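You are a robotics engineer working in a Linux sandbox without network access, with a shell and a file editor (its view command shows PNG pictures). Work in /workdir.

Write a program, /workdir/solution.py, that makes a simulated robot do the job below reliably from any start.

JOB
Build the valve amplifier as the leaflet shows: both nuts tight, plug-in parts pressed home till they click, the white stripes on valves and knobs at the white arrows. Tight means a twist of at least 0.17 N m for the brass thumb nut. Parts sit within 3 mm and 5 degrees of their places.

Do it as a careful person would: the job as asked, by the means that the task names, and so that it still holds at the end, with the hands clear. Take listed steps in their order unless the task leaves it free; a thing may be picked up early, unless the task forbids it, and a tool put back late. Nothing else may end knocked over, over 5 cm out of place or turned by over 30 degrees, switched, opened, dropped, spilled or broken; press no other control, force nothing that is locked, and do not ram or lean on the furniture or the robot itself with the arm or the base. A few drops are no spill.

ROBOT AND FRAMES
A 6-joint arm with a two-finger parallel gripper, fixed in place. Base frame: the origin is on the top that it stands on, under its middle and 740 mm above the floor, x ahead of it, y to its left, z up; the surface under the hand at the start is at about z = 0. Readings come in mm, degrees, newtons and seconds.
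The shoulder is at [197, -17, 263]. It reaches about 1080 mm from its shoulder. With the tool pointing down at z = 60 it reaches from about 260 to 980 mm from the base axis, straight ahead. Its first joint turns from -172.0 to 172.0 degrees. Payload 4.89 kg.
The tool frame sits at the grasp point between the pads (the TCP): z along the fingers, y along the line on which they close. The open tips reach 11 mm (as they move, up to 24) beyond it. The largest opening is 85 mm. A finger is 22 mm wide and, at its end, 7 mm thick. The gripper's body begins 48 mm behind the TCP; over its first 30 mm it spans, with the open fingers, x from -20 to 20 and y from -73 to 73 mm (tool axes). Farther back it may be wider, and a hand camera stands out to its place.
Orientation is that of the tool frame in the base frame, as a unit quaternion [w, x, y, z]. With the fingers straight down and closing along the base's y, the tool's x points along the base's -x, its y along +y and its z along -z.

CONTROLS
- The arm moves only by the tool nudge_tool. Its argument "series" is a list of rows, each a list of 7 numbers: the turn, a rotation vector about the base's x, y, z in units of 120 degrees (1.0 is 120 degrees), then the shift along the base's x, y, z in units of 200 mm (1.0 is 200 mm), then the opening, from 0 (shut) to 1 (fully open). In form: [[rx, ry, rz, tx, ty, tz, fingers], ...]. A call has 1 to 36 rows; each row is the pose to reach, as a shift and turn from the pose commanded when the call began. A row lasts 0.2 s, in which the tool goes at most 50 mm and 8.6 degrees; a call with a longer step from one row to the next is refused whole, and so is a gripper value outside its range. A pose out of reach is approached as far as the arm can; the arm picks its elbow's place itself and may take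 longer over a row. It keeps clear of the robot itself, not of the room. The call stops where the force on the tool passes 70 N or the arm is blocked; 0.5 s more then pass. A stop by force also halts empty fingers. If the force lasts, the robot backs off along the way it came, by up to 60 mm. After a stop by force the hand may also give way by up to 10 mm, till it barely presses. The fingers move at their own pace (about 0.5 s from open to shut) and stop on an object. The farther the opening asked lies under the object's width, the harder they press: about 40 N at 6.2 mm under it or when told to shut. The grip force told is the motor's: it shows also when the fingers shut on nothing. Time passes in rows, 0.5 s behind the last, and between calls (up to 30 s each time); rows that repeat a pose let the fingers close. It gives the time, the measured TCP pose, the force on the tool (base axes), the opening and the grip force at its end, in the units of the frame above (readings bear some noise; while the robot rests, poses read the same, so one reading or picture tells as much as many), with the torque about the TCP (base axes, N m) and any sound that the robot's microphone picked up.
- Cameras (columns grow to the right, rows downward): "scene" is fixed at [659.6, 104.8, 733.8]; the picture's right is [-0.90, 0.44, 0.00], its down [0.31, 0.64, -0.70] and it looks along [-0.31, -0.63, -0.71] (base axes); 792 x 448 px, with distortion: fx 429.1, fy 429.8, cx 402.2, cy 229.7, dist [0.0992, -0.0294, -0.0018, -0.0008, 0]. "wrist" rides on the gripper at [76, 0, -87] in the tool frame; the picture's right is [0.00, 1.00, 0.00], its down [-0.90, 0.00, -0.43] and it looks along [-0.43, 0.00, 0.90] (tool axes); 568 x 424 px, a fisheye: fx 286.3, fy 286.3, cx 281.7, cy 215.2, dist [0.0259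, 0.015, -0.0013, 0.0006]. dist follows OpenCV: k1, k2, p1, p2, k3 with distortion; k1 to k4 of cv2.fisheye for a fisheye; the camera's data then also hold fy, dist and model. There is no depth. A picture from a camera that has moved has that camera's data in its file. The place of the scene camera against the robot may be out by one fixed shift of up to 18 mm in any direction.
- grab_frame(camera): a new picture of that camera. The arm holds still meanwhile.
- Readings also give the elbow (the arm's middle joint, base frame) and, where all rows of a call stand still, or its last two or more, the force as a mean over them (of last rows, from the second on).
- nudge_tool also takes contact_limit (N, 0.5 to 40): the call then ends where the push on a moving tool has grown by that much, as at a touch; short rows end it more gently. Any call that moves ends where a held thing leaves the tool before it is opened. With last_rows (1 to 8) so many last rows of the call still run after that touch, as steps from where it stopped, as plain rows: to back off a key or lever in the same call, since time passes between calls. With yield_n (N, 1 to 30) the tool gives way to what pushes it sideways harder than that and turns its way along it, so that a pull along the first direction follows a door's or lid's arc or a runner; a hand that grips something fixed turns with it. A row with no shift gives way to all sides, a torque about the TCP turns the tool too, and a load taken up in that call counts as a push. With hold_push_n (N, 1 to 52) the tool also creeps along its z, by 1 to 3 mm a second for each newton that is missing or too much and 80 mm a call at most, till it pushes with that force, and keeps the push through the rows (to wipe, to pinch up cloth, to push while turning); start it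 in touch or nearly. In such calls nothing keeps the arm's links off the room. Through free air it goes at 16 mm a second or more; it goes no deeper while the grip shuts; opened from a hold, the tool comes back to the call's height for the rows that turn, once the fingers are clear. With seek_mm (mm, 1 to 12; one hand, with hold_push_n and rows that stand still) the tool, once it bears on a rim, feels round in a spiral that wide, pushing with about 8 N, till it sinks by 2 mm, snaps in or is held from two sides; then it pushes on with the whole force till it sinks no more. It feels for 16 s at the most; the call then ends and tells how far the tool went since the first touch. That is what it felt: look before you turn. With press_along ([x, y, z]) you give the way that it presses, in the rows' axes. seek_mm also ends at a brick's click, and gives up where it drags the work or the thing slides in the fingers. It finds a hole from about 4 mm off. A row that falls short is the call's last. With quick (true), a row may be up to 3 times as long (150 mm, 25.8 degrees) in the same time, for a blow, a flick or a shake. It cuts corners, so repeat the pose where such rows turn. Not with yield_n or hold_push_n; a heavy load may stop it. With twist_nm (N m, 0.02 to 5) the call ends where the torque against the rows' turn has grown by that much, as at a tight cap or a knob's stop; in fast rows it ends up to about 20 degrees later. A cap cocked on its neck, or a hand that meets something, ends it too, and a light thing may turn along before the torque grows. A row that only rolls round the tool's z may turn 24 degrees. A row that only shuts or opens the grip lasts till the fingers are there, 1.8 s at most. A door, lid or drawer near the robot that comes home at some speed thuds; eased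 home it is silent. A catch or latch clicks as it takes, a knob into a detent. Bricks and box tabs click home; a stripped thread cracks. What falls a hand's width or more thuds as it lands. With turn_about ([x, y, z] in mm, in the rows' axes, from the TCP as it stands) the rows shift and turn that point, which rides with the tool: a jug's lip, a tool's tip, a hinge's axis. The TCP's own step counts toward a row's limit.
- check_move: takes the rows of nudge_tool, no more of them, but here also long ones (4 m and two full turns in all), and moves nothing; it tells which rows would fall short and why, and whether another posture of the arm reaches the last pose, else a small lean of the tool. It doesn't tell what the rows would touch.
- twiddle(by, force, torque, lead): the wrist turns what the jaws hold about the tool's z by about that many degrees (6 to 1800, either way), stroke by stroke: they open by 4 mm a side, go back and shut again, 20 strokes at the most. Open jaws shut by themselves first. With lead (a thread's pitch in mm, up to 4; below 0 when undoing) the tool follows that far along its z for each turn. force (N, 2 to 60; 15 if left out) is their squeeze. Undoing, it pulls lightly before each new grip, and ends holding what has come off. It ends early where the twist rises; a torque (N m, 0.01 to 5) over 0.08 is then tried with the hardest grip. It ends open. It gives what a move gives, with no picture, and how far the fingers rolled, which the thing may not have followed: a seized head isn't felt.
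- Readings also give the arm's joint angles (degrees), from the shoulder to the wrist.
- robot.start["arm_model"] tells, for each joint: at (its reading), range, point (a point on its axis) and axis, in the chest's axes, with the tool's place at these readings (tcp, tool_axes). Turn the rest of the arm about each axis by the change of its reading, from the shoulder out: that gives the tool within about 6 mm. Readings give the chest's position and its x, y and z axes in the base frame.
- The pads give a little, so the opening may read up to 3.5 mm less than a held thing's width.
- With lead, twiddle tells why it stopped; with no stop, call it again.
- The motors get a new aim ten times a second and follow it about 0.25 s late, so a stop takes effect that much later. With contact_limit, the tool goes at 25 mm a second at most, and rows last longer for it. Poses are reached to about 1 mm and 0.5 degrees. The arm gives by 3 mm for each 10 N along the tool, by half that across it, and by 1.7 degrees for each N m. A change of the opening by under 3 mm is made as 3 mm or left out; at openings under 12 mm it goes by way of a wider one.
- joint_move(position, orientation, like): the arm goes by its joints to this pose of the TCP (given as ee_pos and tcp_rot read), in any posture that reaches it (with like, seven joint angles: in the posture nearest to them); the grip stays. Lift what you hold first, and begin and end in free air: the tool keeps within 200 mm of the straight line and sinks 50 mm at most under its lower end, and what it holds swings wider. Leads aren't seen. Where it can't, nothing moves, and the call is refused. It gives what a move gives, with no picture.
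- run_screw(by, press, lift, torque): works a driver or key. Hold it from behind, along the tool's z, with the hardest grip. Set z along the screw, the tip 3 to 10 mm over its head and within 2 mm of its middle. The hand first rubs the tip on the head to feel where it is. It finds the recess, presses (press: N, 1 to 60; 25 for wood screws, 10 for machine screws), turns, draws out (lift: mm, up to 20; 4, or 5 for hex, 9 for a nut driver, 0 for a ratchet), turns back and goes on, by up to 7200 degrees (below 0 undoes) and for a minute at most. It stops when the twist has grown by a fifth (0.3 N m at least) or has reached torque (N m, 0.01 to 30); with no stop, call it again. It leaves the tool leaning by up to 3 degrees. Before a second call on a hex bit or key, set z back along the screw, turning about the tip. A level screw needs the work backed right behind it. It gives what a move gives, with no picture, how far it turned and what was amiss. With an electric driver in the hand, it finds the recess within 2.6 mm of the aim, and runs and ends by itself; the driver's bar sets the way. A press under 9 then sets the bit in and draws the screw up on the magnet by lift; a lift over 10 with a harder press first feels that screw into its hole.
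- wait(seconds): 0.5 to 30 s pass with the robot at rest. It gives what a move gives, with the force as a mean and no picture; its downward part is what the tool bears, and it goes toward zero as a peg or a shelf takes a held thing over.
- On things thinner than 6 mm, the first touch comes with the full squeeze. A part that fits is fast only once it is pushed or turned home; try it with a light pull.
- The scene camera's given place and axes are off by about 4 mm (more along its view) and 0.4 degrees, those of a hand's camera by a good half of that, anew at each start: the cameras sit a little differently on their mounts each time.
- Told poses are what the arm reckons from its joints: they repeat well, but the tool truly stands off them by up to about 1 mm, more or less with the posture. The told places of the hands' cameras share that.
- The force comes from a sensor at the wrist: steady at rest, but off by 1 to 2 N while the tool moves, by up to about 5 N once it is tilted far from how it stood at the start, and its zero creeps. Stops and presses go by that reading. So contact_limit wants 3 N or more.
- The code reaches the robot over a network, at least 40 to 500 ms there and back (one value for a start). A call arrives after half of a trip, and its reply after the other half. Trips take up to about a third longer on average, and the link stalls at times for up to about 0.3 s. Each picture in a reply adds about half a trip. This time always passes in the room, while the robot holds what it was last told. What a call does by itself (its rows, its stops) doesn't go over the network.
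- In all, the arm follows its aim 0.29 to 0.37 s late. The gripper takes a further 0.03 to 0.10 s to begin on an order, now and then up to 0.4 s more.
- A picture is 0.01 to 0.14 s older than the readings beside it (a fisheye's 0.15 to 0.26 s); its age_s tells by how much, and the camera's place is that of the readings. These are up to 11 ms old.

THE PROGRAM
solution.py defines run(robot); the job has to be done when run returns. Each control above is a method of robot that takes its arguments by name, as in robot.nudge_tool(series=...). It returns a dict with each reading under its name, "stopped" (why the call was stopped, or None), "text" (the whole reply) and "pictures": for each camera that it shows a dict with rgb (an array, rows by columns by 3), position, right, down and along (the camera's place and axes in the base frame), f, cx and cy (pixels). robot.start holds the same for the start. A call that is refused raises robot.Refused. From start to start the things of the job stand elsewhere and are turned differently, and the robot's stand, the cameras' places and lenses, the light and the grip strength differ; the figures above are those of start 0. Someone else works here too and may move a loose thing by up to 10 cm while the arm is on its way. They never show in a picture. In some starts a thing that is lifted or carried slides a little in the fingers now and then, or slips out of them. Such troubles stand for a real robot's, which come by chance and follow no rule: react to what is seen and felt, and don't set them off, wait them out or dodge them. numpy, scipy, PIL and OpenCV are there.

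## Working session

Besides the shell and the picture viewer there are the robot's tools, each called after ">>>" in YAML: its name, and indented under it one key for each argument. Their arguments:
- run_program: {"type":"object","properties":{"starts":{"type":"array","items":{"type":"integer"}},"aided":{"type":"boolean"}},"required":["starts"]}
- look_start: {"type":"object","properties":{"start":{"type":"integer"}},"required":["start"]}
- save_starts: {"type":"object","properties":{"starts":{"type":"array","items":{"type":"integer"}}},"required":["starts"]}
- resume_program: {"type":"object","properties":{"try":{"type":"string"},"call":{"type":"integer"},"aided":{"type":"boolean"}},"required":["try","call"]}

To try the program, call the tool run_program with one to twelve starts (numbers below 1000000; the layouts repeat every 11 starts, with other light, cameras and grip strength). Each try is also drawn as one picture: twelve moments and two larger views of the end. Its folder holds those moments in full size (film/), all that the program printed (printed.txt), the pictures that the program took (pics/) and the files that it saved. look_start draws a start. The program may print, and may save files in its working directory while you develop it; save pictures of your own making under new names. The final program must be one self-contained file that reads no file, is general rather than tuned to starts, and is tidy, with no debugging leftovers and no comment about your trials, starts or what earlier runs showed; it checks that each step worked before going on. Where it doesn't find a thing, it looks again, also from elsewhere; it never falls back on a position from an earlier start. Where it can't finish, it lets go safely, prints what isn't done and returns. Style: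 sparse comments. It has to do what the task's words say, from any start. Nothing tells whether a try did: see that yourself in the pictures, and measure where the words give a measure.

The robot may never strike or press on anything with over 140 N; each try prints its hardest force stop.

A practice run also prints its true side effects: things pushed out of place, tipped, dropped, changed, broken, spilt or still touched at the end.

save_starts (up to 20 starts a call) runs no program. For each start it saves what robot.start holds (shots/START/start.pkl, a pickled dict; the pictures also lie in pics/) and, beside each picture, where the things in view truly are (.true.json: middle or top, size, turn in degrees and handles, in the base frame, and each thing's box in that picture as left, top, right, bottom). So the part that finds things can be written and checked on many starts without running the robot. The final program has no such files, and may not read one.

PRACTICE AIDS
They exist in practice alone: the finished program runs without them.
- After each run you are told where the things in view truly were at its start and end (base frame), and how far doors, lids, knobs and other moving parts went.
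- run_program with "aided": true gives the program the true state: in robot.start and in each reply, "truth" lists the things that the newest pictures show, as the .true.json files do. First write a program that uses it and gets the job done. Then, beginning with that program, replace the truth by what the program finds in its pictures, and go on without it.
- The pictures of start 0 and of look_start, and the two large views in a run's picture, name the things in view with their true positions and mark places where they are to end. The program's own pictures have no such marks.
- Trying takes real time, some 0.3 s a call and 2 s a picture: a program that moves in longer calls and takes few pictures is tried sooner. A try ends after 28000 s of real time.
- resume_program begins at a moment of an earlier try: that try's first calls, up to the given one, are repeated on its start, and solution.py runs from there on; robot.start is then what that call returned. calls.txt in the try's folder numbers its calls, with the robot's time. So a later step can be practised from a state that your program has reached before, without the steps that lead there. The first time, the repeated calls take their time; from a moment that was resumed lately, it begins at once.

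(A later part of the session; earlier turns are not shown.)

```bash
cd /workdir; cat src/d_view.py src/e_chassis.py src/f_kinds.py src/g_colour.py
```

```text
# ---------------------------------------------------------------- pictures

class View:
    """A picture with its camera. `mount` is the correction that all pictures of the hand's camera share."""
    mount = np.zeros(6)

    def __init__(self, picture, tool=None, opening=85.0):
        self.rgb, self.tool, self.opening = np.asarray(picture['rgb'])[..., :3], tool, opening
        u, _, v = np.linalg.svd(np.array([picture['right'], picture['down'], picture['along']], float).T)
        self.told = Frame(picture['position'], u @ v)
        self.K = np.array([[picture['f'], 0, picture['cx']], [0, picture['fy'], picture['cy']], [0, 0, 1.0]])
        self.dist, self.fisheye = np.array(picture['dist'], float), picture['model'] == 'fisheye'
        self.image = self.rgb.astype(np.float32)
        self.smooth = cv2.GaussianBlur(self.image, (0, 0), 0.6)
        self.free = self.unhidden()

    def unhidden(self):
        """1 where neither the hand nor the lens's rim hides the room."""
        free = np.zeros(self.rgb.shape[:2], np.uint8)
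        free[3:-3, 3:-3] = 1
        if self.fisheye:
            rows, cols = np.indices(free.shape)
            free[np.hypot(cols - self.K[0, 2], rows - self.K[1, 2]) > 1.09 * self.K[0, 0]] = 0
        if self.tool is not None:
            for *centre, radius in hand_balls(self.opening):
                if centre[2] > -85:
                    centre = self.tool.world(centre)
                    size = self.K[0, 0] * np.arcsin(min(radius / norm(centre - self.eye.p), 1))
                    cv2.circle(free, np.round(self.project(centre)).astype(int).tolist(), int(size * 1.1 + 4), 0, -1)
        return free.astype(np.float32)

    @property
    def eye(self):
        if not self.fisheye:
            return self.told
        return self.told @ Frame(View.mount[:3], Rotation.from_rotvec(View.mount[3:], degrees=True).as_matrix())

    def project(self, points):
        c, k = self.eye.local(points), self.dist
        if self.fisheye:
            r = np.hypot(c[..., 0], c[..., 1]) + 1e-9
            t = np.arctan2(r, c[..., 2])
            s = t * t
            xy = c[..., :2] * (t * (1 + s * (k[0] + s * (k[1] + s * (k[2] + s * k[3])))) / r)[..., None]
        else:
            a, b = np.clip(np.moveaxis(c[..., :2] / np.maximum(c[..., 2:], 1), -1, 0), -1.3, 1.3)
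            s = a * a + b * b
            gain = 1 + s * (k[0] + s * (k[1] + s * k[4]))
            xy = np.stack([a * gain + 2 * k[2] * a * b + k[3] * (s + 2 * a * a),
                           b * gain + 2 * k[3] * a * b + k[2] * (s + 2 * b * b)], -1)
        return xy * self.K[[0, 1], [0, 1]] + self.K[:2, 2]

    def rays(self, pixels):
        undo = cv2.fisheye.undistortPoints if self.fisheye else cv2.undistortPoints
        flat = undo(np.asarray(pixels, float).reshape(-1, 1, 2), self.K, self.dist).reshape(-1, 2)
        return unit(np.c_[flat, np.ones(len(flat))] @ self.eye.R.T).reshape(np.shape(pixels)[:-1] + (3,))


def sample(image, pixels):
    """Bilinear values of an image at pixels; zero outside it."""
    flat = np.asarray(pixels, np.float32).reshape(-1, 2)
    padded = np.zeros((-(-len(flat) // 512) * 512, 2), np.float32)
    padded[:len(flat)] = flat
    values = cv2.remap(image, padded.reshape(-1, 512, 2), None, cv2.INTER_LINEAR)
    return values.reshape(len(padded), -1)[:len(flat)].reshape(np.shape(pixels)[:-1] + image.shape[2:])


def find_edges(view, points, tangents, reach, signed=False):
    """The plainest step across each edge, if signed only from bright to dark: pixels, normals, and which were found."""
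    pixels = view.project(points)
    along = unit(view.project(points + 0.1 * tangents) - pixels)
    normals = along[:, ::-1] * [-1, 1]
    steps = np.arange(-reach - 0.75, reach + 0.76, 0.25)
    profile = np.mean([sample(view.smooth, (pixels + k * along)[:, None] + steps[:, None] * normals[:, None]) for k in (-0.7, 0.7)], 0)
    profile = ndimage.gaussian_filter1d(profile, 1.5, axis=1)
    before, after = profile[:, :-4], profile[:, 4:]
    fall = before.min(-1) - after.min(-1) if signed else norm(before - after)
    k, i = (fall * (1 - 0.5 * (steps[2:-2] / reach) ** 2 * (not signed)))[:, 1:-1].argmax(1) + 1, np.arange(len(points))
    a, b, c = fall[i, k - 1], fall[i, k], fall[i, k + 1]
    nudge = 0.125 * (a - c) / np.minimum(a - 2 * b + c, -1e-6)
    found = (b > (8 if signed else 5)) & (np.abs(nudge) < 0.4) & (sample(view.free, pixels) > 0.99)
    return pixels + (steps[k + 2] + nudge)[:, None] * normals, normals, found


def aimed(target, yaw, pitch, distance):
    """Tool poses from which the camera sees the target at that distance, above the fingers."""
    R = downward(yaw, pitch)
    return Frame(target - apply(R, CAMERA.p + np.multiply.outer(distance, CAMERA.R @ turn(X, 6.0) @ Z)), R)


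# ---------------------------------------------------------------- the chassis

SOCKETS = np.array([(0, 0, 73), (72, -10, 73), (-72, -10, 73), (40, -62, 67), (-40, -62, 67)], float)


def spot_chassis(views):
    """The rough pose of the chassis, by the pattern of its five white sockets; and how well it matched."""
    cell, reach = 2.5, 1000
    ticks = np.arange(-reach, reach, cell)
    plane = np.stack([*np.meshgrid(ticks, ticks), np.full((len(ticks),) * 2, 69.0)], -1)
    r = np.hypot(*np.mgrid[-14:15, -14:15]) * cell
    ring, around = [(k / k.sum()).astype(np.float32) for k in ((r > 9) & (r < 17), (r > 24) & (r < 33))]
    best = (0.0, None)
    for view in views:
        top = sample(view.image.min(-1) + 25, view.project(plane))
        seen = cv2.erode(np.uint8(top > 24), np.ones((25, 25), np.uint8))
        top = np.log(top + 1)
        white = np.tanh(np.maximum(cv2.filter2D(top, -1, ring) - cv2.filter2D(top, -1, around), 0) / 0.7) * seen
        rows, cols = np.nonzero(white > 0.4)
        if not len(rows):
            continue
        for yaw in np.arange(0, 360, 2.0):
            offsets = (SOCKETS @ turn(Z, yaw).T)[:, :2] / cell
            for lead in offsets[[0, 3]]:
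                origins = np.c_[cols, rows] - lead
                scores = sample(white, origins[:, None] + offsets).mean(-1)
                i = scores.argmax()
                if scores[i] > best[0]:
                    best = (scores[i], Frame([*(origins[i] * cell - reach), 0], turn(Z, yaw)))
    return best[1], best[0]


# Rims on the chassis: x, y, z, radius, and whether the bright side is the inner one.
RIMS = np.array([(*s, r, sign) for s in SOCKETS[:3] for r, sign in ((18.7, 1), (10.45, -1))]
                + [(*s, r, sign) for s in SOCKETS[3:] for r, sign in ((16.16, 1), (6.85, -1))]
                + [(x, 58, 70, r, sign) for x in (-43, 43) for r, sign in ((15.9, 1), (13, -1))])


def fit_chassis(chassis, views, reaches, calibrate=False, covers=()):
    """Fits the chassis to its rims, and with them the camera's mount. Also gives the share of rims that then fit."""
    ring = heading(np.arange(0, 360, 10.0))
    points = (RIMS[:, None, :3] + RIMS[:, None, 3:4] * ring).reshape(-1, 3)
    outward = (RIMS[:, None, 4:] * ring).reshape(-1, 3)
    state = np.r_[chassis.p[:2], bearing(chassis.R[:, 0]), View.mount if calibrate else []]

    def posed(state):
        if calibrate:
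            View.mount = state[3:]
        return Frame([*state[:2], 0], turn(Z, state[2]))

    def misfit(state):
        frame = posed(state)
        return np.concatenate([dot(view.project(frame.world(p)) - pixels, normals) for view, p, pixels, normals in edges]
                              + [state[3:6] * 0.1, state[6:]])

    for reach in reaches:
        frame, edges, total = posed(state), [], 0
        for view in views:
            world = frame.world(points)
            pixels, normals, found = find_edges(view, world, np.cross(Z, outward @ frame.R.T), reach, signed=True)
            in_sight = sample(view.free, view.project(world)) > 0.99
            for cover in covers:
                line = world + unit(view.eye.p - world) * np.arange(0, 140, 7.0)[:, None, None]
                in_sight &= cover.distance(line).min(0) > 1
            found &= in_sight
            total += in_sight.sum()
            edges.append((view, points[found], pixels[found], normals[found]))
        if total < 60:
            return chassis, None
        fit = least_squares(misfit, state, loss='cauchy', f_scale=0.12 * reach + 0.1, max_nfev=12)
        state = fit.x
    return posed(state), (np.abs(fit.fun[:len(fit.fun) - len(state) + 3]) < 0.8).sum() / total


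def fittings(chassis):
    drums = [(x, y, z, radius) for x, y, z, radius, sign in RIMS if sign > 0] + [(0, 64, 74, 9)]
    drums += [(side * x, y, z, radius) for side in (-1, 1) for x, y, z, radius in ((105, 50, 103, 3), (105, 50, 80, 8), (115, -60, 74, 3))]
    return [Drum(chassis @ Frame([x, y, 0]), radius, 0, z) for x, y, z, radius in drums]


# ---------------------------------------------------------------- the parts

class Kind:
    """A round part, measured from its foot up.

    drums: (radius, low, high, colour), the last one perhaps domed. rims, stripe: circles (radius, height) that show as
    edges, and that the white stripe crosses. seats: places of the foot on the chassis. mouth: how far above its seat it
    first meets the chassis. tips: height of the fingertips on it. nest: height of the foot in the foam.
    """

    def __init__(self, name, drums, rims, seats, mouth, tips, face=(), domed=False, stripe=(), nest=None, clicks=False):
        self.name, self.drums, self.face, self.domed, self.stripe, self.nest = name, drums, face, domed, stripe, nest
        self.rims, self.seats, self.mouth, self.tips, self.clicks = np.array(rims, float), np.array(seats, float), mouth, tips, clicks
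        self.radius = max(drum[0] for drum in drums)
        self.length = drums[-1][2] + domed * drums[-1][0]
        self.width = 2 * max(r for r, _, high, _ in drums if high > tips)
        self.skin = self.shown = None

    def within(self, points, margin):
        r, z = np.hypot(points[..., 0], points[..., 1]), points[..., 2]
        inside = np.any([(r < radius - margin) & (z > low + margin) & (z < high - margin) for radius, low, high, _ in self.drums], 0)
        radius, _, high, _ = self.drums[-1]
        return inside | self.domed & (np.hypot(r, z - high) < radius - margin)

    def hidden(self, points, eye):
        return self.within(points + unit(eye - points) * np.arange(1.0, 80, 1.5)[:, None, None], 0.25).any(0)

    def prepare(self):
        """For views from every 6 degrees off the axis: points spread over what shows, their colours, and which edges show."""
        self.skin, self.shown = [], []
        steps = np.linspace(-1, 1, 61)
        for angle in np.radians(np.arange(0.5, 181, 6)):
            sight, across = np.array([np.sin(angle), 0, np.cos(angle)]), np.array([np.cos(angle), 0, -np.sin(angle)])
            a, b = grid(steps * (self.radius * abs(sight[2]) + self.length / 2 * abs(sight[0])), steps[::2] * self.radius)
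            depth = np.arange(1, -1, -0.01)[:, None, None] * np.hypot(self.length / 2, self.radius)
            path = self.length / 2 * Z + a[:, None] * across + b[:, None] * Y + depth * sight
            inside = self.within(path, 0)
            points = path[inside.argmax(0), np.arange(len(a))][inside.any(0)]
            colours = np.full(len(points), self.drums[-1][3])
            for _, low, high, colour in self.drums:
                colours[(points[:, 2] >= low) & (points[:, 2] <= high)] = colour
            on_face = (points[:, 2] > self.length - 0.8) | (points[:, 2] < 0.8)
            for radius, colour in self.face:
                colours[on_face & (norm(points[:, :2]) < radius)] = colour
            keep = np.nonzero(colours != OPEN)[0]
            keep = keep[(np.arange(96) * 0.618034 % 1 * len(keep)).astype(int)]
            self.skin.append((points[keep], colours[keep]))
            eye = self.length / 2 * Z + 220 * sight
            points, _, real = self.outline(eye[None])
            self.shown.append(real[0] & ~self.hidden(points[0], eye))
        self.skin, self.shown = [np.array(column) for column in zip(*self.skin)], np.array(self.shown)

    def outline(self, eyes, count=24):
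        """Edge points and their tangents in the part's frame, for eyes in its x-z plane."""
        ring = heading((np.arange(count) + 0.5) * 360 / count)
        points = [np.broadcast_to(r * ring + z * Z, (len(eyes), count, 3)) for r, z in self.rims]
        tangents = [np.broadcast_to(np.cross(Z, ring), (len(eyes), count, 3))] * len(points)
        for radius, low, high, colour in self.drums:
            if high - low > 12 and colour != OPEN:
                heights = np.arange(low + 2, high - 1, 96 / count)[:, None] * Z
                angle = np.degrees(np.arccos(np.minimum(radius / np.maximum(eyes[:, :1], 1e-3), 1)))
                points += [radius * heading(side * angle) + heights for side in (1, -1)]
                tangents += [np.broadcast_to(Z, points[-1].shape)] * 2
        real = [np.broadcast_to(eyes[:, :1] > 2 * self.radius if t.ndim and t[0, 0, 2] else True, t.shape[:2]) for t in tangents]
        if self.domed:
            radius, _, high, _ = self.drums[-1]
            sight = unit(eyes - high * Z)[:, None]
            spokes = ring[:, :1] * np.cross(Y, sight) + ring[:, 1:2] * Y
            points.append(high * Z + radius * (spokes + sight * radius / norm(eyes - high * Z)[:, None, None]))
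            tangents.append(np.cross(sight, spokes))
            real.append(spokes[..., 2] > -0.2)
        return [np.concatenate(column, 1) for column in (points, tangents, real)]


OPEN, TABLE, SHADE, FOAM, BLACK, GLASS, STEEL, ORANGE, BAND, BRASS, RED, BLUE, GREEN, RUST, WHITE = range(-1, 14)

TRANSFORMER = Kind('ring transformer', [(28, 0, 7.5, ORANGE), (28, 7.5, 20.4, BAND), (28, 20.4, 28, ORANGE)],
                   [(28, 28), (28, 20.4), (28, 7.5), (28, 0)], [(105, 50, 58), (-105, 50, 58)], 45, 6, face=[(9, OPEN)])
PLATE = Kind('clamp plate', [(22.2, 0, 1.6, STEEL), (10.6, 1.6, 11, STEEL)], [(22.2, 1.5), (11, 11), (3.1, 11)],
             [(105, 50, 86), (-105, 50, 86)], 17, 3.4, face=[(3, BLACK)])
NUT = Kind('thumb nut', [(8, 0, 3.8, BRASS), (12.5, 3.8, 14, BRASS)], [(12.6, 14), (12.3, 3.8), (2.9, 14)],
           [(105, 50, 97), (-105, 50, 97)], 6, 4, face=[(3, OPEN)])
FUSE = Kind('fuse carrier', [(3, 0, 14.5, OPEN), (7.9, 14.5, 27.8, GREEN)], [(7.9, 27.8), (7.7, 14.5)], [(0, 64, 59.5)], 14.5, 16.5,
            nest=4, clicks=True)
CAPACITOR = Kind('capacitor', [(12.4, 0, 45, BLUE)], [(12.4, 45.2), (10.3, 45.2), (12.1, 0.3)], [(43, 58, 58), (-43, 58, 58)], 12, 21,
                 face=[(10.3, STEEL)], clicks=True)
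RECTIFIER = Kind('rectifier', [(9, 0, 14, OPEN), (16, 14, 32, RUST), (14.4, 32, 90, GLASS)], [(15.9, 14.3), (16, 32)],
                 [(0, 0, 59)], 14, 62, domed=True, stripe=[(16, 18), (16, 22), (16, 26)], nest=6, clicks=True)
POWER = Kind('power valve', [(9, 0, 14, OPEN), (16, 14, 32, BLACK), (14.3, 32, 78, GLASS)], [(15.9, 14.3), (16, 32)],
             [(72, -10, 59), (-72, -10, 59)], 14, 54, domed=True, stripe=RECTIFIER.stripe, nest=6, clicks=True)
DRIVER = Kind('driver valve', [(5, 0, 7, OPEN), (10.4, 7, 46.6, GLASS)], [(10.4, 7.5)], [(40, -62, 60), (-40, -62, 60)], 7, 27,
              domed=True, nest=13, clicks=True)
RING = Kind('damper ring', [(15.5, 0, 12, RED)], [(15.5, 12), (11.1, 12), (15.4, 0.2)], [(40, -62, 67), (-40, -62, 67)], 50, 2,
            face=[(11, OPEN)])
KNOB = Kind('knob', [(13.9, 0, 18, BLACK)], [(13.9, 17.8), (13.9, 0)], [(115, -60, 61), (-115, -60, 61)], 13, 4.5,
            stripe=[(7, 18), (9.5, 18), (12, 18)], clicks=True)
STEPS = [TRANSFORMER, PLATE, NUT, FUSE, CAPACITOR, RECTIFIER, POWER, DRIVER, RING, KNOB]


def facing(kind, feet, axes, eye):
    """Frames of parts with their x toward the eye, the eye in them, and the index of that view."""
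    height = dot(eye - feet, axes)
    side = eye - feet - height[:, None] * axes + 1e-3
    u = unit(side)
    index = np.round(np.degrees(np.arctan2(norm(side), height - kind.length / 2)) / 6).astype(int)
    return Frame(feet, np.stack([u, np.cross(axes, u), axes], -1)), np.c_[norm(side), 0 * height, height], index


# ---------------------------------------------------------------- colours

# Against the table, in logarithms: brightness and its spread; red and blue over green, with their spread along and
# across that hue; local contrast and its spread.
PAINTS = {
    TABLE: (-0.06, 0.10, 0.001, -0.005, 0.020, 0.012, -3.8, 0.7),
    SHADE: (-0.35, 0.20, 0.001, -0.008, 0.025, 0.014, -3.3, 0.8),
    FOAM: (-0.75, 0.17, -0.068, 0.150, 0.025, 0.014, -3.5, 0.6),
    BLACK: (-1.35, 0.42, -0.030, 0.085, 0.060, 0.025, -1.7, 0.9),
    GLASS: (-0.68, 0.25, -0.040, 0.055, 0.040, 0.018, -2.1, 0.5),
    STEEL: (-0.45, 0.32, -0.045, 0.045, 0.060, 0.025, -2.4, 0.8),
    ORANGE: (-0.90, 0.28, 0.490, -0.490, 0.170, 0.050, -2.6, 1.2),
    BAND: (-0.70, 0.25, 0.170, -0.440, 0.170, 0.090, -2.2, 0.9),
    BRASS: (-0.72, 0.35, 0.170, -0.700, 0.270, 0.050, -2.0, 0.9),
    RED: (-0.75, 0.30, 0.580, 0.000, 0.210, 0.040, -1.6, 0.9),
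    BLUE: (-0.85, 0.30, -0.120, 0.320, 0.150, 0.040, -2.1, 0.9),
    GREEN: (-0.75, 0.28, -0.450, -0.240, 0.180, 0.040, -1.9, 0.9),
    RUST: (-0.90, 0.35, 0.380, -0.170, 0.190, 0.070, -1.9, 0.9),
    WHITE: (0.00, 0.22, -0.030, 0.090, 0.060, 0.025, -2.2, 1.2),
}


def tones(view):
    logs = np.log(cv2.GaussianBlur(view.image, (0, 0), 0.8) + 10)
    level = logs.mean(-1)
    contrast = np.sqrt(np.maximum(cv2.GaussianBlur(level ** 2, (0, 0), 1.5) - cv2.GaussianBlur(level, (0, 0), 1.5) ** 2, 0))
    return np.dstack([level, logs[..., 0] - logs[..., 1], logs[..., 2] - logs[..., 1], np.log(contrast + 0.01)])


def likeness(tone, paint):
    """Log-likelihood that these tones show that paint."""
    level, level_spread, red, blue, along, across, contrast, contrast_spread = PAINTS[paint]
    u, v = unit([red, blue]).tolist()
    a, b = tone[..., 1] - red, tone[..., 2] - blue
    far = (((tone[..., 0] - level) / level_spread) ** 2 + ((a * u + b * v) / along) ** 2 + ((b * u - a * v) / across) ** 2
           + ((tone[..., 3] - contrast) / contrast_spread) ** 2)
    return -4.5 * np.log1p(far / 5) - float(np.log(level_spread * along * across * contrast_spread))
```

```bash
cd /workdir; cat src/h_bench.py src/i_find.py src/j_measure.py
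```

```text
# ---------------------------------------------------------------- what stays on the table

FOAM_SIZE = np.array([95.0, 58.5, 20.0])
NESTS = np.array([(x, y, 20) for x in (-70, 0, 70) for y in (-34, 34)], float)
CELL, TALLEST = 4.0, 106.0


def chassis_box(chassis):
    return Box(chassis, (-157, -98, 0), (158, 93, 62))


def mean_over(views, images, points, blocks=()):
    """The mean of what the views show at these points, and how many of them see each."""
    total = seen = 0
    for view, image in zip(views, images):
        pixels = view.project(points)
        clear = sample(view.free, pixels)
        for block in blocks:
            clear = clear * (block.hit_by(view.eye.p, unit(points - view.eye.p)) > norm(points - view.eye.p))
        total, seen = total + sample(image, pixels) * clear, seen + clear
    return total / np.maximum(seen, 0.5), seen


def table_tone(chassis, views):
    x, y = grid(np.arange(-400, 401, 15), np.arange(-400, 401, 15))
    points = chassis.world(np.c_[x, y, 0 * x][(np.abs(x) > 200) | (np.abs(y) > 140)])
    found = np.concatenate([sample(tones(view), view.project(points))[sample(view.free, view.project(points)) > 0.99] for view in views])
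    return np.float32([*np.median(found[found[:, 0] > np.median(found[:, 0])], 0)[:3], 0])


def find_leaflet(chassis, views):
    """The leaflet leans 30 degrees back; it is found by the print on it, matched between pairs of views."""
    sift = cv2.SIFT_create(1500)
    marks = []
    for view in views:
        grey = cv2.resize(cv2.cvtColor(view.rgb, cv2.COLOR_RGB2GRAY), None, fx=1.5, fy=1.5)
        keys, notes = sift.detectAndCompute(grey, cv2.resize(np.uint8(view.free), grey.shape[::-1]))
        if len(keys) > 10:
            marks.append((view.eye.p, view.rays((np.array([key.pt for key in keys]) + 0.5) / 1.5 - 0.5), notes))
    points = [np.zeros((0, 3))]
    for i, (a, rays_a, notes_a) in enumerate(marks):
        for b, rays_b, notes_b in marks[:i]:
            pairs = [(m.queryIdx, m.trainIdx) for m, n in cv2.BFMatcher().knnMatch(notes_a, notes_b, 2) if m.distance < 0.8 * n.distance]
            if pairs:
                u, v = rays_a[np.array(pairs)[:, 0]], rays_b[np.array(pairs)[:, 1]]
                n = np.cross(u, v)
                ahead = dot(np.cross(b - a, v), n) / (dot(n, n) + 1e-9)
                good = (np.abs(unit(n) @ (b - a)) < 2.5) & (norm(n) > 0.12) & (ahead > 50) & (ahead < 800)
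                points.append((a + u * ahead[:, None])[good])
    points = np.concatenate(points)
    points = points[(points[:, 2] > 12) & (points[:, 2] < 280) & (chassis_box(chassis).distance(points) > 45) & (PEDESTAL.distance(points) > 30)]
    best = (11, None)
    for yaw in np.arange(0, 360, 1.0):
        depth = points @ heading(yaw) + points[:, 2] * np.tan(np.radians(30))
        near = np.abs(depth[:, None] - depth[::max(1, len(depth) // 200)]) < 3
        if len(depth) and near.sum(0).max() > best[0]:
            on = near[:, near.sum(0).argmax()]
            best = (on.sum(), Frame(heading(yaw) * np.median(depth[on]), turn(Z, yaw) @ turn(Y, -30.0)), points[on])
    if best[1] is None:
        return None
    _, sheet, points = best
    across = np.sort(sheet.local(points)[:, 1])
    first = across[np.argmax(np.searchsorted(across, across + 415) - np.arange(len(across)))]
    last = across[across <= first + 415][-1]
    return Box(sheet, (-30, min(first, last - 415) - 6, 0), (2, max(last, first + 415) + 6, 304))


def find_foam(share, seen, corner):
    """The foam block, from a map of where its top shows."""
    inside = np.where(seen > 0.5, share - 0.35, 0.05).astype(np.float32)
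    spot = np.stack(np.meshgrid(*[np.arange(-31, 32) * CELL] * 2), -1)
    best = (0.25 * FOAM_SIZE[0] * FOAM_SIZE[1] * 4 / CELL ** 2, None)
    for yaw in np.arange(0, 180, 1.0):
        q = np.abs(spot @ turn(Z, yaw)[:2, :2])
        match = cv2.filter2D(inside, -1, np.clip((FOAM_SIZE[:2] - 3 - q).min(-1) / CELL + 0.5, 0, 1).astype(np.float32))
        if match.max() > best[0]:
            row, col = np.unravel_index(match.argmax(), match.shape)
            a, b = match[row, col - 1:col + 2], match[row - 1:row + 2, col]
            nudge = [(m[0] - m[-1]) / (2 * (m[0] + m[-1] - 2 * m.max()) - 1e-6) if len(m) == 3 else 0 for m in (a, b)]
            best = (match.max(), Frame(corner + CELL * np.r_[col + nudge[0], row + nudge[1], 0], turn(Z, yaw)))
    return best[1]


class Bench:
    """What is known of the table and the things on it."""

    def __init__(self, chassis, views):
        self.chassis, self.parts, self.fitted, self.foam = chassis, [], [], None
        self.tone, self.leaflet = table_tone(chassis, views), find_leaflet(chassis, views)
        self.corner = chassis.p - [880, 880, 0]
        ticks = np.arange(0, 1760, CELL)
        self.cells = self.corner + np.stack([*np.meshgrid(ticks, ticks), np.zeros((len(ticks),) * 2)], -1)
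        paints = [np.argmax([likeness(tone, paint) for paint in PAINTS] + [np.full(tone.shape[:2], 3.0)], 0)
                  for tone in (tones(view) - self.tone for view in views)]
        share, seen = mean_over(views, [np.float32(paint == FOAM) for paint in paints], self.cells + 20 * Z, self.blocks())
        self.foam = find_foam(share * (self.in_reach(self.cells) & (seen > 1.5)), seen, self.corner)
        share, _ = mean_over(views, [np.float32(paint <= SHADE) for paint in paints], self.cells, self.blocks())
        table = np.uint8((share > 0.5) | np.any([block.distance(self.cells + 5 * Z) < 0 for block in self.blocks()], 0))
        table = cv2.morphologyEx(table, cv2.MORPH_OPEN, np.ones((3, 3), np.uint8))
        table = cv2.morphologyEx(table, cv2.MORPH_CLOSE, cv2.getStructuringElement(cv2.MORPH_ELLIPSE, (35, 35)))
        labels = cv2.connectedComponents(table)[1]
        self.margin = cv2.distanceTransform(np.uint8(labels == labels[len(ticks) // 2, len(ticks) // 2]), cv2.DIST_L2, 5) * CELL

    @staticmethod
    def in_reach(points):
        return norm(points[..., :2] - SHOULDER[:2]) < 1150

    def inland(self, points):
        """How far these points lie from the table's edge."""
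        return sample(self.margin, (points - self.corner)[..., :2] / CELL)

    def lacks(self, kind):
        return sum(part.kind is kind for part in self.parts + self.fitted) < len(kind.seats)

    def foam_box(self):
        return Box(self.foam, FOAM_SIZE * [-1, -1, 0], FOAM_SIZE)

    def blocks(self):
        return [chassis_box(self.chassis), PEDESTAL] + [self.leaflet] * bool(self.leaflet) + ([self.foam_box()] if self.foam else [])

    def obstacles(self, without=None):
        rim = self.cells[::6, ::6][self.margin[::6, ::6] > 40]
        circles = [(*SHOULDER[:2], 260), (*self.chassis.p[:2], 480)] + [(*part.foot[:2], 140) for part in self.parts]
        solids = [solid for part in self.parts + self.fitted if part is not without for solid in part.solids()]
        return [Walls(circles + np.c_[rim[:, :2], np.full(len(rim), 30)].tolist()), *self.blocks(), *fittings(self.chassis), *solids]

    def skyline(self, point):
        """The height at which the hand and its load may travel over this point."""
        tops = [part.middle[2] + part.kind.length / 2 for part in self.parts + self.fitted if norm((part.middle - point)[:2]) < 130]
        return max([TALLEST] + tops) + 22


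# ---------------------------------------------------------------- finding parts

class Part:
    def __init__(self, kind, foot, axis=Z, score=0.0, stripe=None):
        self.kind, self.foot, self.axis, self.score = kind, np.array(foot, float), np.array(axis, float), score
        self.stripe = stripe

    def moved(self, by):
        return Part(self.kind, by.world(self.foot), by.R @ self.axis, self.score, None if self.stripe is None else by.R @ self.stripe)

    @property
    def middle(self):
        return self.foot + self.axis * self.kind.length / 2

    @property
    def upright(self):
        return self.axis[2] > 0.997

    @property
    def frame(self):
        """Its x points to the stripe; without one it lies in the upright plane through the axis."""
        side = self.stripe if self.stripe is not None else X if abs(self.axis[2]) > 0.997 else Z
        y = unit(np.cross(self.axis, side))
        return Frame(self.foot, np.stack([np.cross(y, self.axis), y, self.axis], -1))

    def solids(self):
        kind = self.kind
        return [Drum(self.frame, r, low, kind.length if i == len(kind.drums) - 1 else high) for i, (r, low, high, _) in enumerate(kind.drums)]


class Sight:
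    """A view weighed against what should lie behind the parts in it."""

    def __init__(self, view, bench):
        self.view, self.eye, self.tone, self.odds = view, view.eye.p, tones(view) - bench.tone, {}
        self.logs = np.log(view.smooth + 25)
        rows, cols = view.free.shape
        rays = view.rays(np.stack(np.meshgrid(np.arange(0.5, cols, 2), np.arange(0.5, rows, 2)), -1))
        to_table = np.where(rays[..., 2] < -0.05, -self.eye[2] / np.minimum(rays[..., 2], -0.05), 9000)
        hits = np.array([to_table] + [block.hit_by(self.eye, rays) for block in bench.blocks()])
        points = self.eye + rays * hits.min(0)[..., None]
        table = (hits.argmin(0) == 0) & (bench.inland(points) > 0)
        dark, foam = hits.argmin(0) == 2, np.zeros_like(table)
        if bench.foam:
            dark |= hits.argmin(0) == len(hits) - 1
            foam = (hits.argmin(0) == len(hits) - 1) & (points[..., 2] > 19.9) & (norm(points[..., None, :] - bench.foam.world(NESTS)).min(-1) > 11)

        def full(image):
            return cv2.resize(np.float32(image), (cols, rows), interpolation=cv2.INTER_NEAREST)

        self.depth = cv2.dilate(full(hits.min(0)), None)
        like = {paint: likeness(self.tone, paint) for paint in (TABLE, SHADE, FOAM, BLACK, GLASS, STEEL, RUST, WHITE)}
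        table, foam, dark = [cv2.erode(full(mask), np.ones((7, 7))) > 0 for mask in (table, foam, dark)]
        self.ground = np.select([table, foam, dark], [np.maximum(like[TABLE], like[SHADE]), like[FOAM], np.maximum(like[FOAM], like[BLACK])],
                                np.max(list(like.values()), 0))
        self.plain = np.float32(table | dark)
        self.open = view.free

    def favours(self, paint):
        if paint not in self.odds:
            self.odds[paint] = np.clip(likeness(self.tone, paint) - np.maximum(self.ground, 2.5), -3, 3).astype(np.float32)
        return self.odds[paint]

    def claim(self, parts):
        """Leaves out what these parts cover."""
        self.open = self.view.free.copy()
        ring = heading(np.arange(0, 360, 30.0))
        for part in parts:
            for solid in part.solids():
                rims = [(solid.radius + 1) * ring + (solid.middle + end * solid.half) * Z for end in (-1, 1)]
                points = solid.frame.world(np.concatenate(rims))
                if (self.view.eye.local(points)[:, 2] > 10).all():
                    cv2.fillConvexPoly(self.open, cv2.convexHull(np.int32(np.round(self.view.project(points)))), 0)

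    def shows(self, points, pixels):
        return sample(self.open, pixels) * (norm(points - self.eye) < sample(self.depth, pixels) + 6)


def match(kind, feet, axes, sights, samples=96, edges=True):
    """How well parts at these poses explain the colours and the edges in the pictures."""
    if kind.skin is None:
        kind.prepare()
    sums = np.zeros((4, len(feet)))
    middles = feet + axes * kind.length / 2
    for sight in sights:
        view = sight.view
        centre = view.project(middles)
        i = np.nonzero((np.abs(centre - view.K[:2, 2]) < view.K[:2, 2] + 15).all(-1))[0]
        if not len(i):
            continue
        weight = np.minimum(300 / norm(middles[i] - sight.eye), 1.5) ** 2
        frames, eyes, index = facing(kind, feet[i], axes[i], sight.eye)
        if samples:
            points, paints = frames.world(kind.skin[0][index, :samples]), kind.skin[1][index, :samples]
            pixels = view.project(points)
            shown = sight.shows(points, pixels)
            odds = sum((paints == paint) * sample(sight.favours(paint), pixels) for paint in np.unique(paints))
            sums[:2, i] += weight * [(odds * shown).mean(1), (shown * (0.4 + 0.6 * sample(sight.plain, pixels))).mean(1)]
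        if edges:
            points, tangents, _ = kind.outline(eyes)
            points, ahead = frames.world(points), frames.world(points + 0.1 * tangents)
            pixels = view.project(points)
            shown = sight.shows(points, pixels) * kind.shown[index] / kind.shown[index].sum(1, keepdims=True)
            along = 0.8 * unit(view.project(ahead) - pixels)
            across, lengthwise = [norm(sample(sight.logs, pixels + d) - sample(sight.logs, pixels - d)) for d in (along[..., ::-1] * [1, -1], along)]
            sums[2:, i] += weight * [(np.log((across + 0.06) / (0.7 * lengthwise + 0.06)) * shown).sum(1), shown.sum(1)]
    return sums[0] / (sums[1] + 0.15), sums[2] / (sums[3] + 0.15)


def rating(part, sights):
    colour, edge = match(part.kind, part.foot[None], part.axis[None], sights)
    return colour[0] + 3 * edge[0]


def climb(rate, starts, spreads, rounds, tries):
    """Random hill climbing from several starts at once; `rate` scores rows of parameters."""
    rng, best = np.random.default_rng(0), np.array(starts, float)
    for k in range(rounds):
        steps = rng.standard_normal((len(best), tries // 2, best.shape[1])) * spreads * 0.72 ** k
        trials = best[:, None] + np.concatenate([steps, -steps, 0 * steps[:, :1]], 1)
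        scores = rate(trials.reshape(-1, best.shape[1])).reshape(len(best), -1)
        order = np.argsort(-scores, 1)[:, :3]
        best = np.einsum('k,nkd->nd', [0.6, 0.25, 0.15], np.take_along_axis(trials, order[..., None], 1))
    return best, rate(best)


def unsupported(kind, feet, axes, bench):
    """How far parts at these poses float above what could bear them, or sink into it."""
    lying = np.sqrt(np.maximum(1 - axes[:, 2] ** 2, 0))
    gaps = [feet[:, 2] + axes[:, 2] * z - r * lying for r, low, high, _ in kind.drums for z in (low, high)]
    if kind.domed:
        gaps.append(feet[:, 2] + axes[:, 2] * kind.drums[-1][2] - kind.drums[-1][0])
    radius = min(kind.drums[-1][0], kind.length / 2)
    core = feet + axes * np.linspace(radius, kind.length - radius, 4)[:, None, None]
    gaps += [block.distance(core).min(0) - radius for block in bench.blocks()]
    return np.abs(np.min(gaps, 0))


def refine(parts, bench, sights, spread, free, rounds=8):
    """Fits parts of one kind to the pictures: sliding them level, or with all their freedom."""
    kind = parts[0].kind

    def posed(rows):
        axes = unit(rows[:, 3:] / kind.length * 2)
        return rows[:, :3] - axes * kind.length / 2, axes

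    def rate(rows):
        colour, edge = match(kind, *posed(rows), sights, 48)
        return colour + 3 * edge - (0.15 * np.maximum(unsupported(kind, *posed(rows), bench) - 2, 0) if free else 0)

    spreads = spread * (np.array([1, 1, 1, 1.2, 1.2, 1.2]) if free else np.array([1, 1, 0, 0, 0, 0]))
    rows, scores = climb(rate, [np.r_[part.middle, part.axis * kind.length / 2] for part in parts], spreads, rounds, 36 if free else 14)
    return [Part(kind, foot, axis, score) for foot, axis, score in zip(*posed(rows), scores)]


def rests(kind, bench, toppled):
    """The ways in which a part may rest: tilt, height of its middle, and the cells where it may."""
    cells, half = bench.cells, kind.length / 2
    over_chassis = chassis_box(bench.chassis).distance(cells + 30 * Z) < 0
    foam = bench.foam_box().distance(cells + 10 * Z) if bench.foam else np.full(cells.shape[:2], 999)
    table = (bench.margin > 0) & ~over_chassis & (foam > 0) & bench.in_reach(cells) & (PEDESTAL.distance(cells) > 0)
    ways = [(0, half, table)] + [(0, half + 20, foam < 0)] * (not kind.domed)
    if toppled:
        ways += [(90, kind.radius - 1, table), (90, kind.radius + 19, foam < 0)]
        if kind.length > 2 * kind.radius:
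            near = (foam < 50) | (chassis_box(bench.chassis).distance(cells + 30 * Z) < 50) & ~over_chassis
            ways += [(t, half * np.cos(np.radians(t)) + 0.6 * kind.radius * np.sin(np.radians(t)), near) for t in (45, 70)]
    return ways


def search(kind, bench, sights, near=None, within=0, toppled=False, keep=6):
    """The likeliest poses of a part of that kind, best first."""
    paints = [drum[3] for drum in kind.drums if drum[3] != OPEN] + [paint for _, paint in kind.face if paint == STEEL]
    hints = [np.float32(np.max([sight.favours(paint) for paint in paints], 0) > 0.3) * sight.open for sight in sights]
    area = np.ones(bench.margin.shape, bool) if near is None else norm(bench.cells[..., :2] - near[:2]) < within
    middles, axes = [], []
    if kind.nest and bench.foam:
        middles.append(bench.foam.world(NESTS) + (kind.nest - 20 + kind.length / 2) * Z)
        middles[0] = middles[0][np.ones(6, bool) if near is None else norm(middles[0][:, :2] - near[:2]) < within]
        axes.append(np.tile(Z, (len(middles[0]), 1)))
    for tilt, height, allowed in rests(kind, bench, toppled):
        share, allowed = np.zeros(area.shape, np.float32), allowed & area
        if allowed.any():
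            share[allowed] = mean_over([sight.view for sight in sights], hints, bench.cells[allowed] + height * Z)[0]
        if kind is RING:
            share = cv2.dilate(share, np.ones((7, 7)))
        spots = bench.cells[allowed & (share > max(0.3 if tilt == 0 else 0.45, np.sort(share.ravel())[-900]))] + height * Z
        ways = turn(Z, np.arange(0, 360, 15.0) if tilt else np.zeros(1)) @ turn(Y, float(tilt)) @ Z
        middles.append(np.repeat(spots, len(ways), 0))
        axes.append(np.tile(ways, (len(spots), 1)))
    middles, axes = np.concatenate(middles), np.concatenate(axes)
    for samples, count in ((10, 1500), (48, 1500)):
        if not len(middles):
            return []
        scores = match(kind, middles - axes * kind.length / 2, axes, sights, samples, edges=samples > 10)
        order = np.argsort(-scores[0] - 1.5 * scores[1] - 0.3 * (axes[:, 2] > 0.99))[:count]
        middles, axes = middles[order], axes[order]
    seeds = []
    for middle, axis in zip(middles, axes):
        if len(seeds) < keep and all(norm(middle - seed.middle) > 20 or axis @ seed.axis < 0.6 for seed in seeds):
            seeds.append(Part(kind, middle - axis * kind.length / 2, axis))
    found = []
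    for free in (False, True):
        group = [seed for seed in seeds if (seed.axis[2] < 0.99) == free]
        found += refine(group, bench, sights, 3, free) if group else []
    return sorted(found, key=lambda part: -part.score + 0.4 * (part.axis[2] < 0.99))


def tell_apart(part, sights):
    """The rectifier and a power valve differ only in their bases and lengths."""
    if part.kind not in (RECTIFIER, POWER):
        return part
    return max([Part(kind, part.foot, part.axis, part.score, part.stripe) for kind in (RECTIFIER, POWER)], key=lambda twin: rating(twin, sights))


def take_stock(bench, sights, kinds, toppled=False, near=None, within=0):
    """Adds the parts of these kinds that the bench still lacks."""
    for kind in kinds:
        while bench.lacks(kind):
            for sight in sights:
                sight.claim(bench.parts + bench.fitted)
            found = search(kind, bench, sights, near, within, toppled or kind.domed)
            found = [tell_apart(part, sights) for part in found if part.score > LIKELY]
            found = [part for part in found if bench.lacks(part.kind)]
            if not found:
                break
            bench.parts.append(found[0])


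BY_PLAINNESS = [TRANSFORMER, CAPACITOR, FUSE, NUT, RING, RECTIFIER, POWER, KNOB, PLATE, DRIVER]
LIKELY = 2.4


# ---------------------------------------------------------------- measuring a part

def trace(part, views, spreads, reaches, axes=np.eye(3)):
    """Fits a part to its edges; `spreads` tell how far it may shift along and tip about the axes. Also gives the share that fits."""
    kind, state = part.kind, np.zeros(6)
    pivot = part.foot + part.axis * min(kind.tips + 8, kind.length)

    def motion(state):
        R = Rotation.from_rotvec(axes @ (state * spreads)[3:], degrees=True).as_matrix()
        return Frame(pivot + axes @ (state * spreads)[:3] - R @ pivot, R)

    def misfit(state):
        by = motion(state)
        errors = np.concatenate([dot(view.project(by.world(p)) - pixels, normals) for view, p, pixels, normals in edges]) / scale
        return np.r_[np.sign(errors) * np.sqrt(np.log1p(errors ** 2)), 2 * state]

    for reach in reaches:
        by, edges, total, scale = motion(state), [], 1, 0.2 + 0.15 * reach
        now = part.moved(by)
        for view in views:
            frames, eyes, _ = facing(kind, now.foot[None], now.axis[None], view.eye.p)
            points, tangents, shown = [column[0] for column in kind.outline(eyes, 48)]
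            shown = shown & ~kind.hidden(points, eyes[0])
            points = frames[0].world(points[shown])
            pixels, normals, found = find_edges(view, points, tangents[shown] @ frames.R[0].T, reach)
            total += (sample(view.free, pixels) > 0.99).sum()
            edges.append((view, by.local(points[found]), pixels[found], normals[found]))
        fit = least_squares(misfit, state, max_nfev=15)
        state = fit.x
    return part.moved(motion(state)), (np.abs(fit.fun[:-6]) < 1).sum() / total


def find_stripe(part, views):
    """The direction of the white stripe, where the views show it."""
    frame, angles = part.frame, np.arange(0, 360, 1.0)
    ring, best = heading(angles) @ frame.R.T, (0.22, None)
    for view in views:
        white = np.log(view.smooth.min(-1) + 15)
        ridges = []
        for radius, height in part.kind.stripe:
            points = np.array([frame.p + height * frame.axis + radius * (turn(frame.axis, k * 200 / radius) @ ring.T).T for k in (0, -1, 1)])
            pixels = view.project(points)
            levels = sample(white, pixels)
            ridges.append((levels[0] - levels[1:].max(0)) * (sample(view.free, pixels).min(0) > 0.99))
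        if part.kind.domed:
            sight = view.eye.p - frame.p - 22 * frame.axis
            plain = ring @ unit(sight - frame.axis * (sight @ frame.axis))
            plain = np.clip((plain - 0.3) / 0.5, 0, 1) * (between(unit(sight), frame.axis) > 24)
        else:
            plain = 1.0
        strength = np.min(ridges, 0) * plain
        if strength.max() > best[0]:
            near = np.abs(wrap(angles - strength.argmax())) < 14
            level = np.mean(ridges, 0) * near
            best = (strength.max(), unit(np.maximum(level - 0.3 * level.max(), 0) @ ring))
    return best[1]
```

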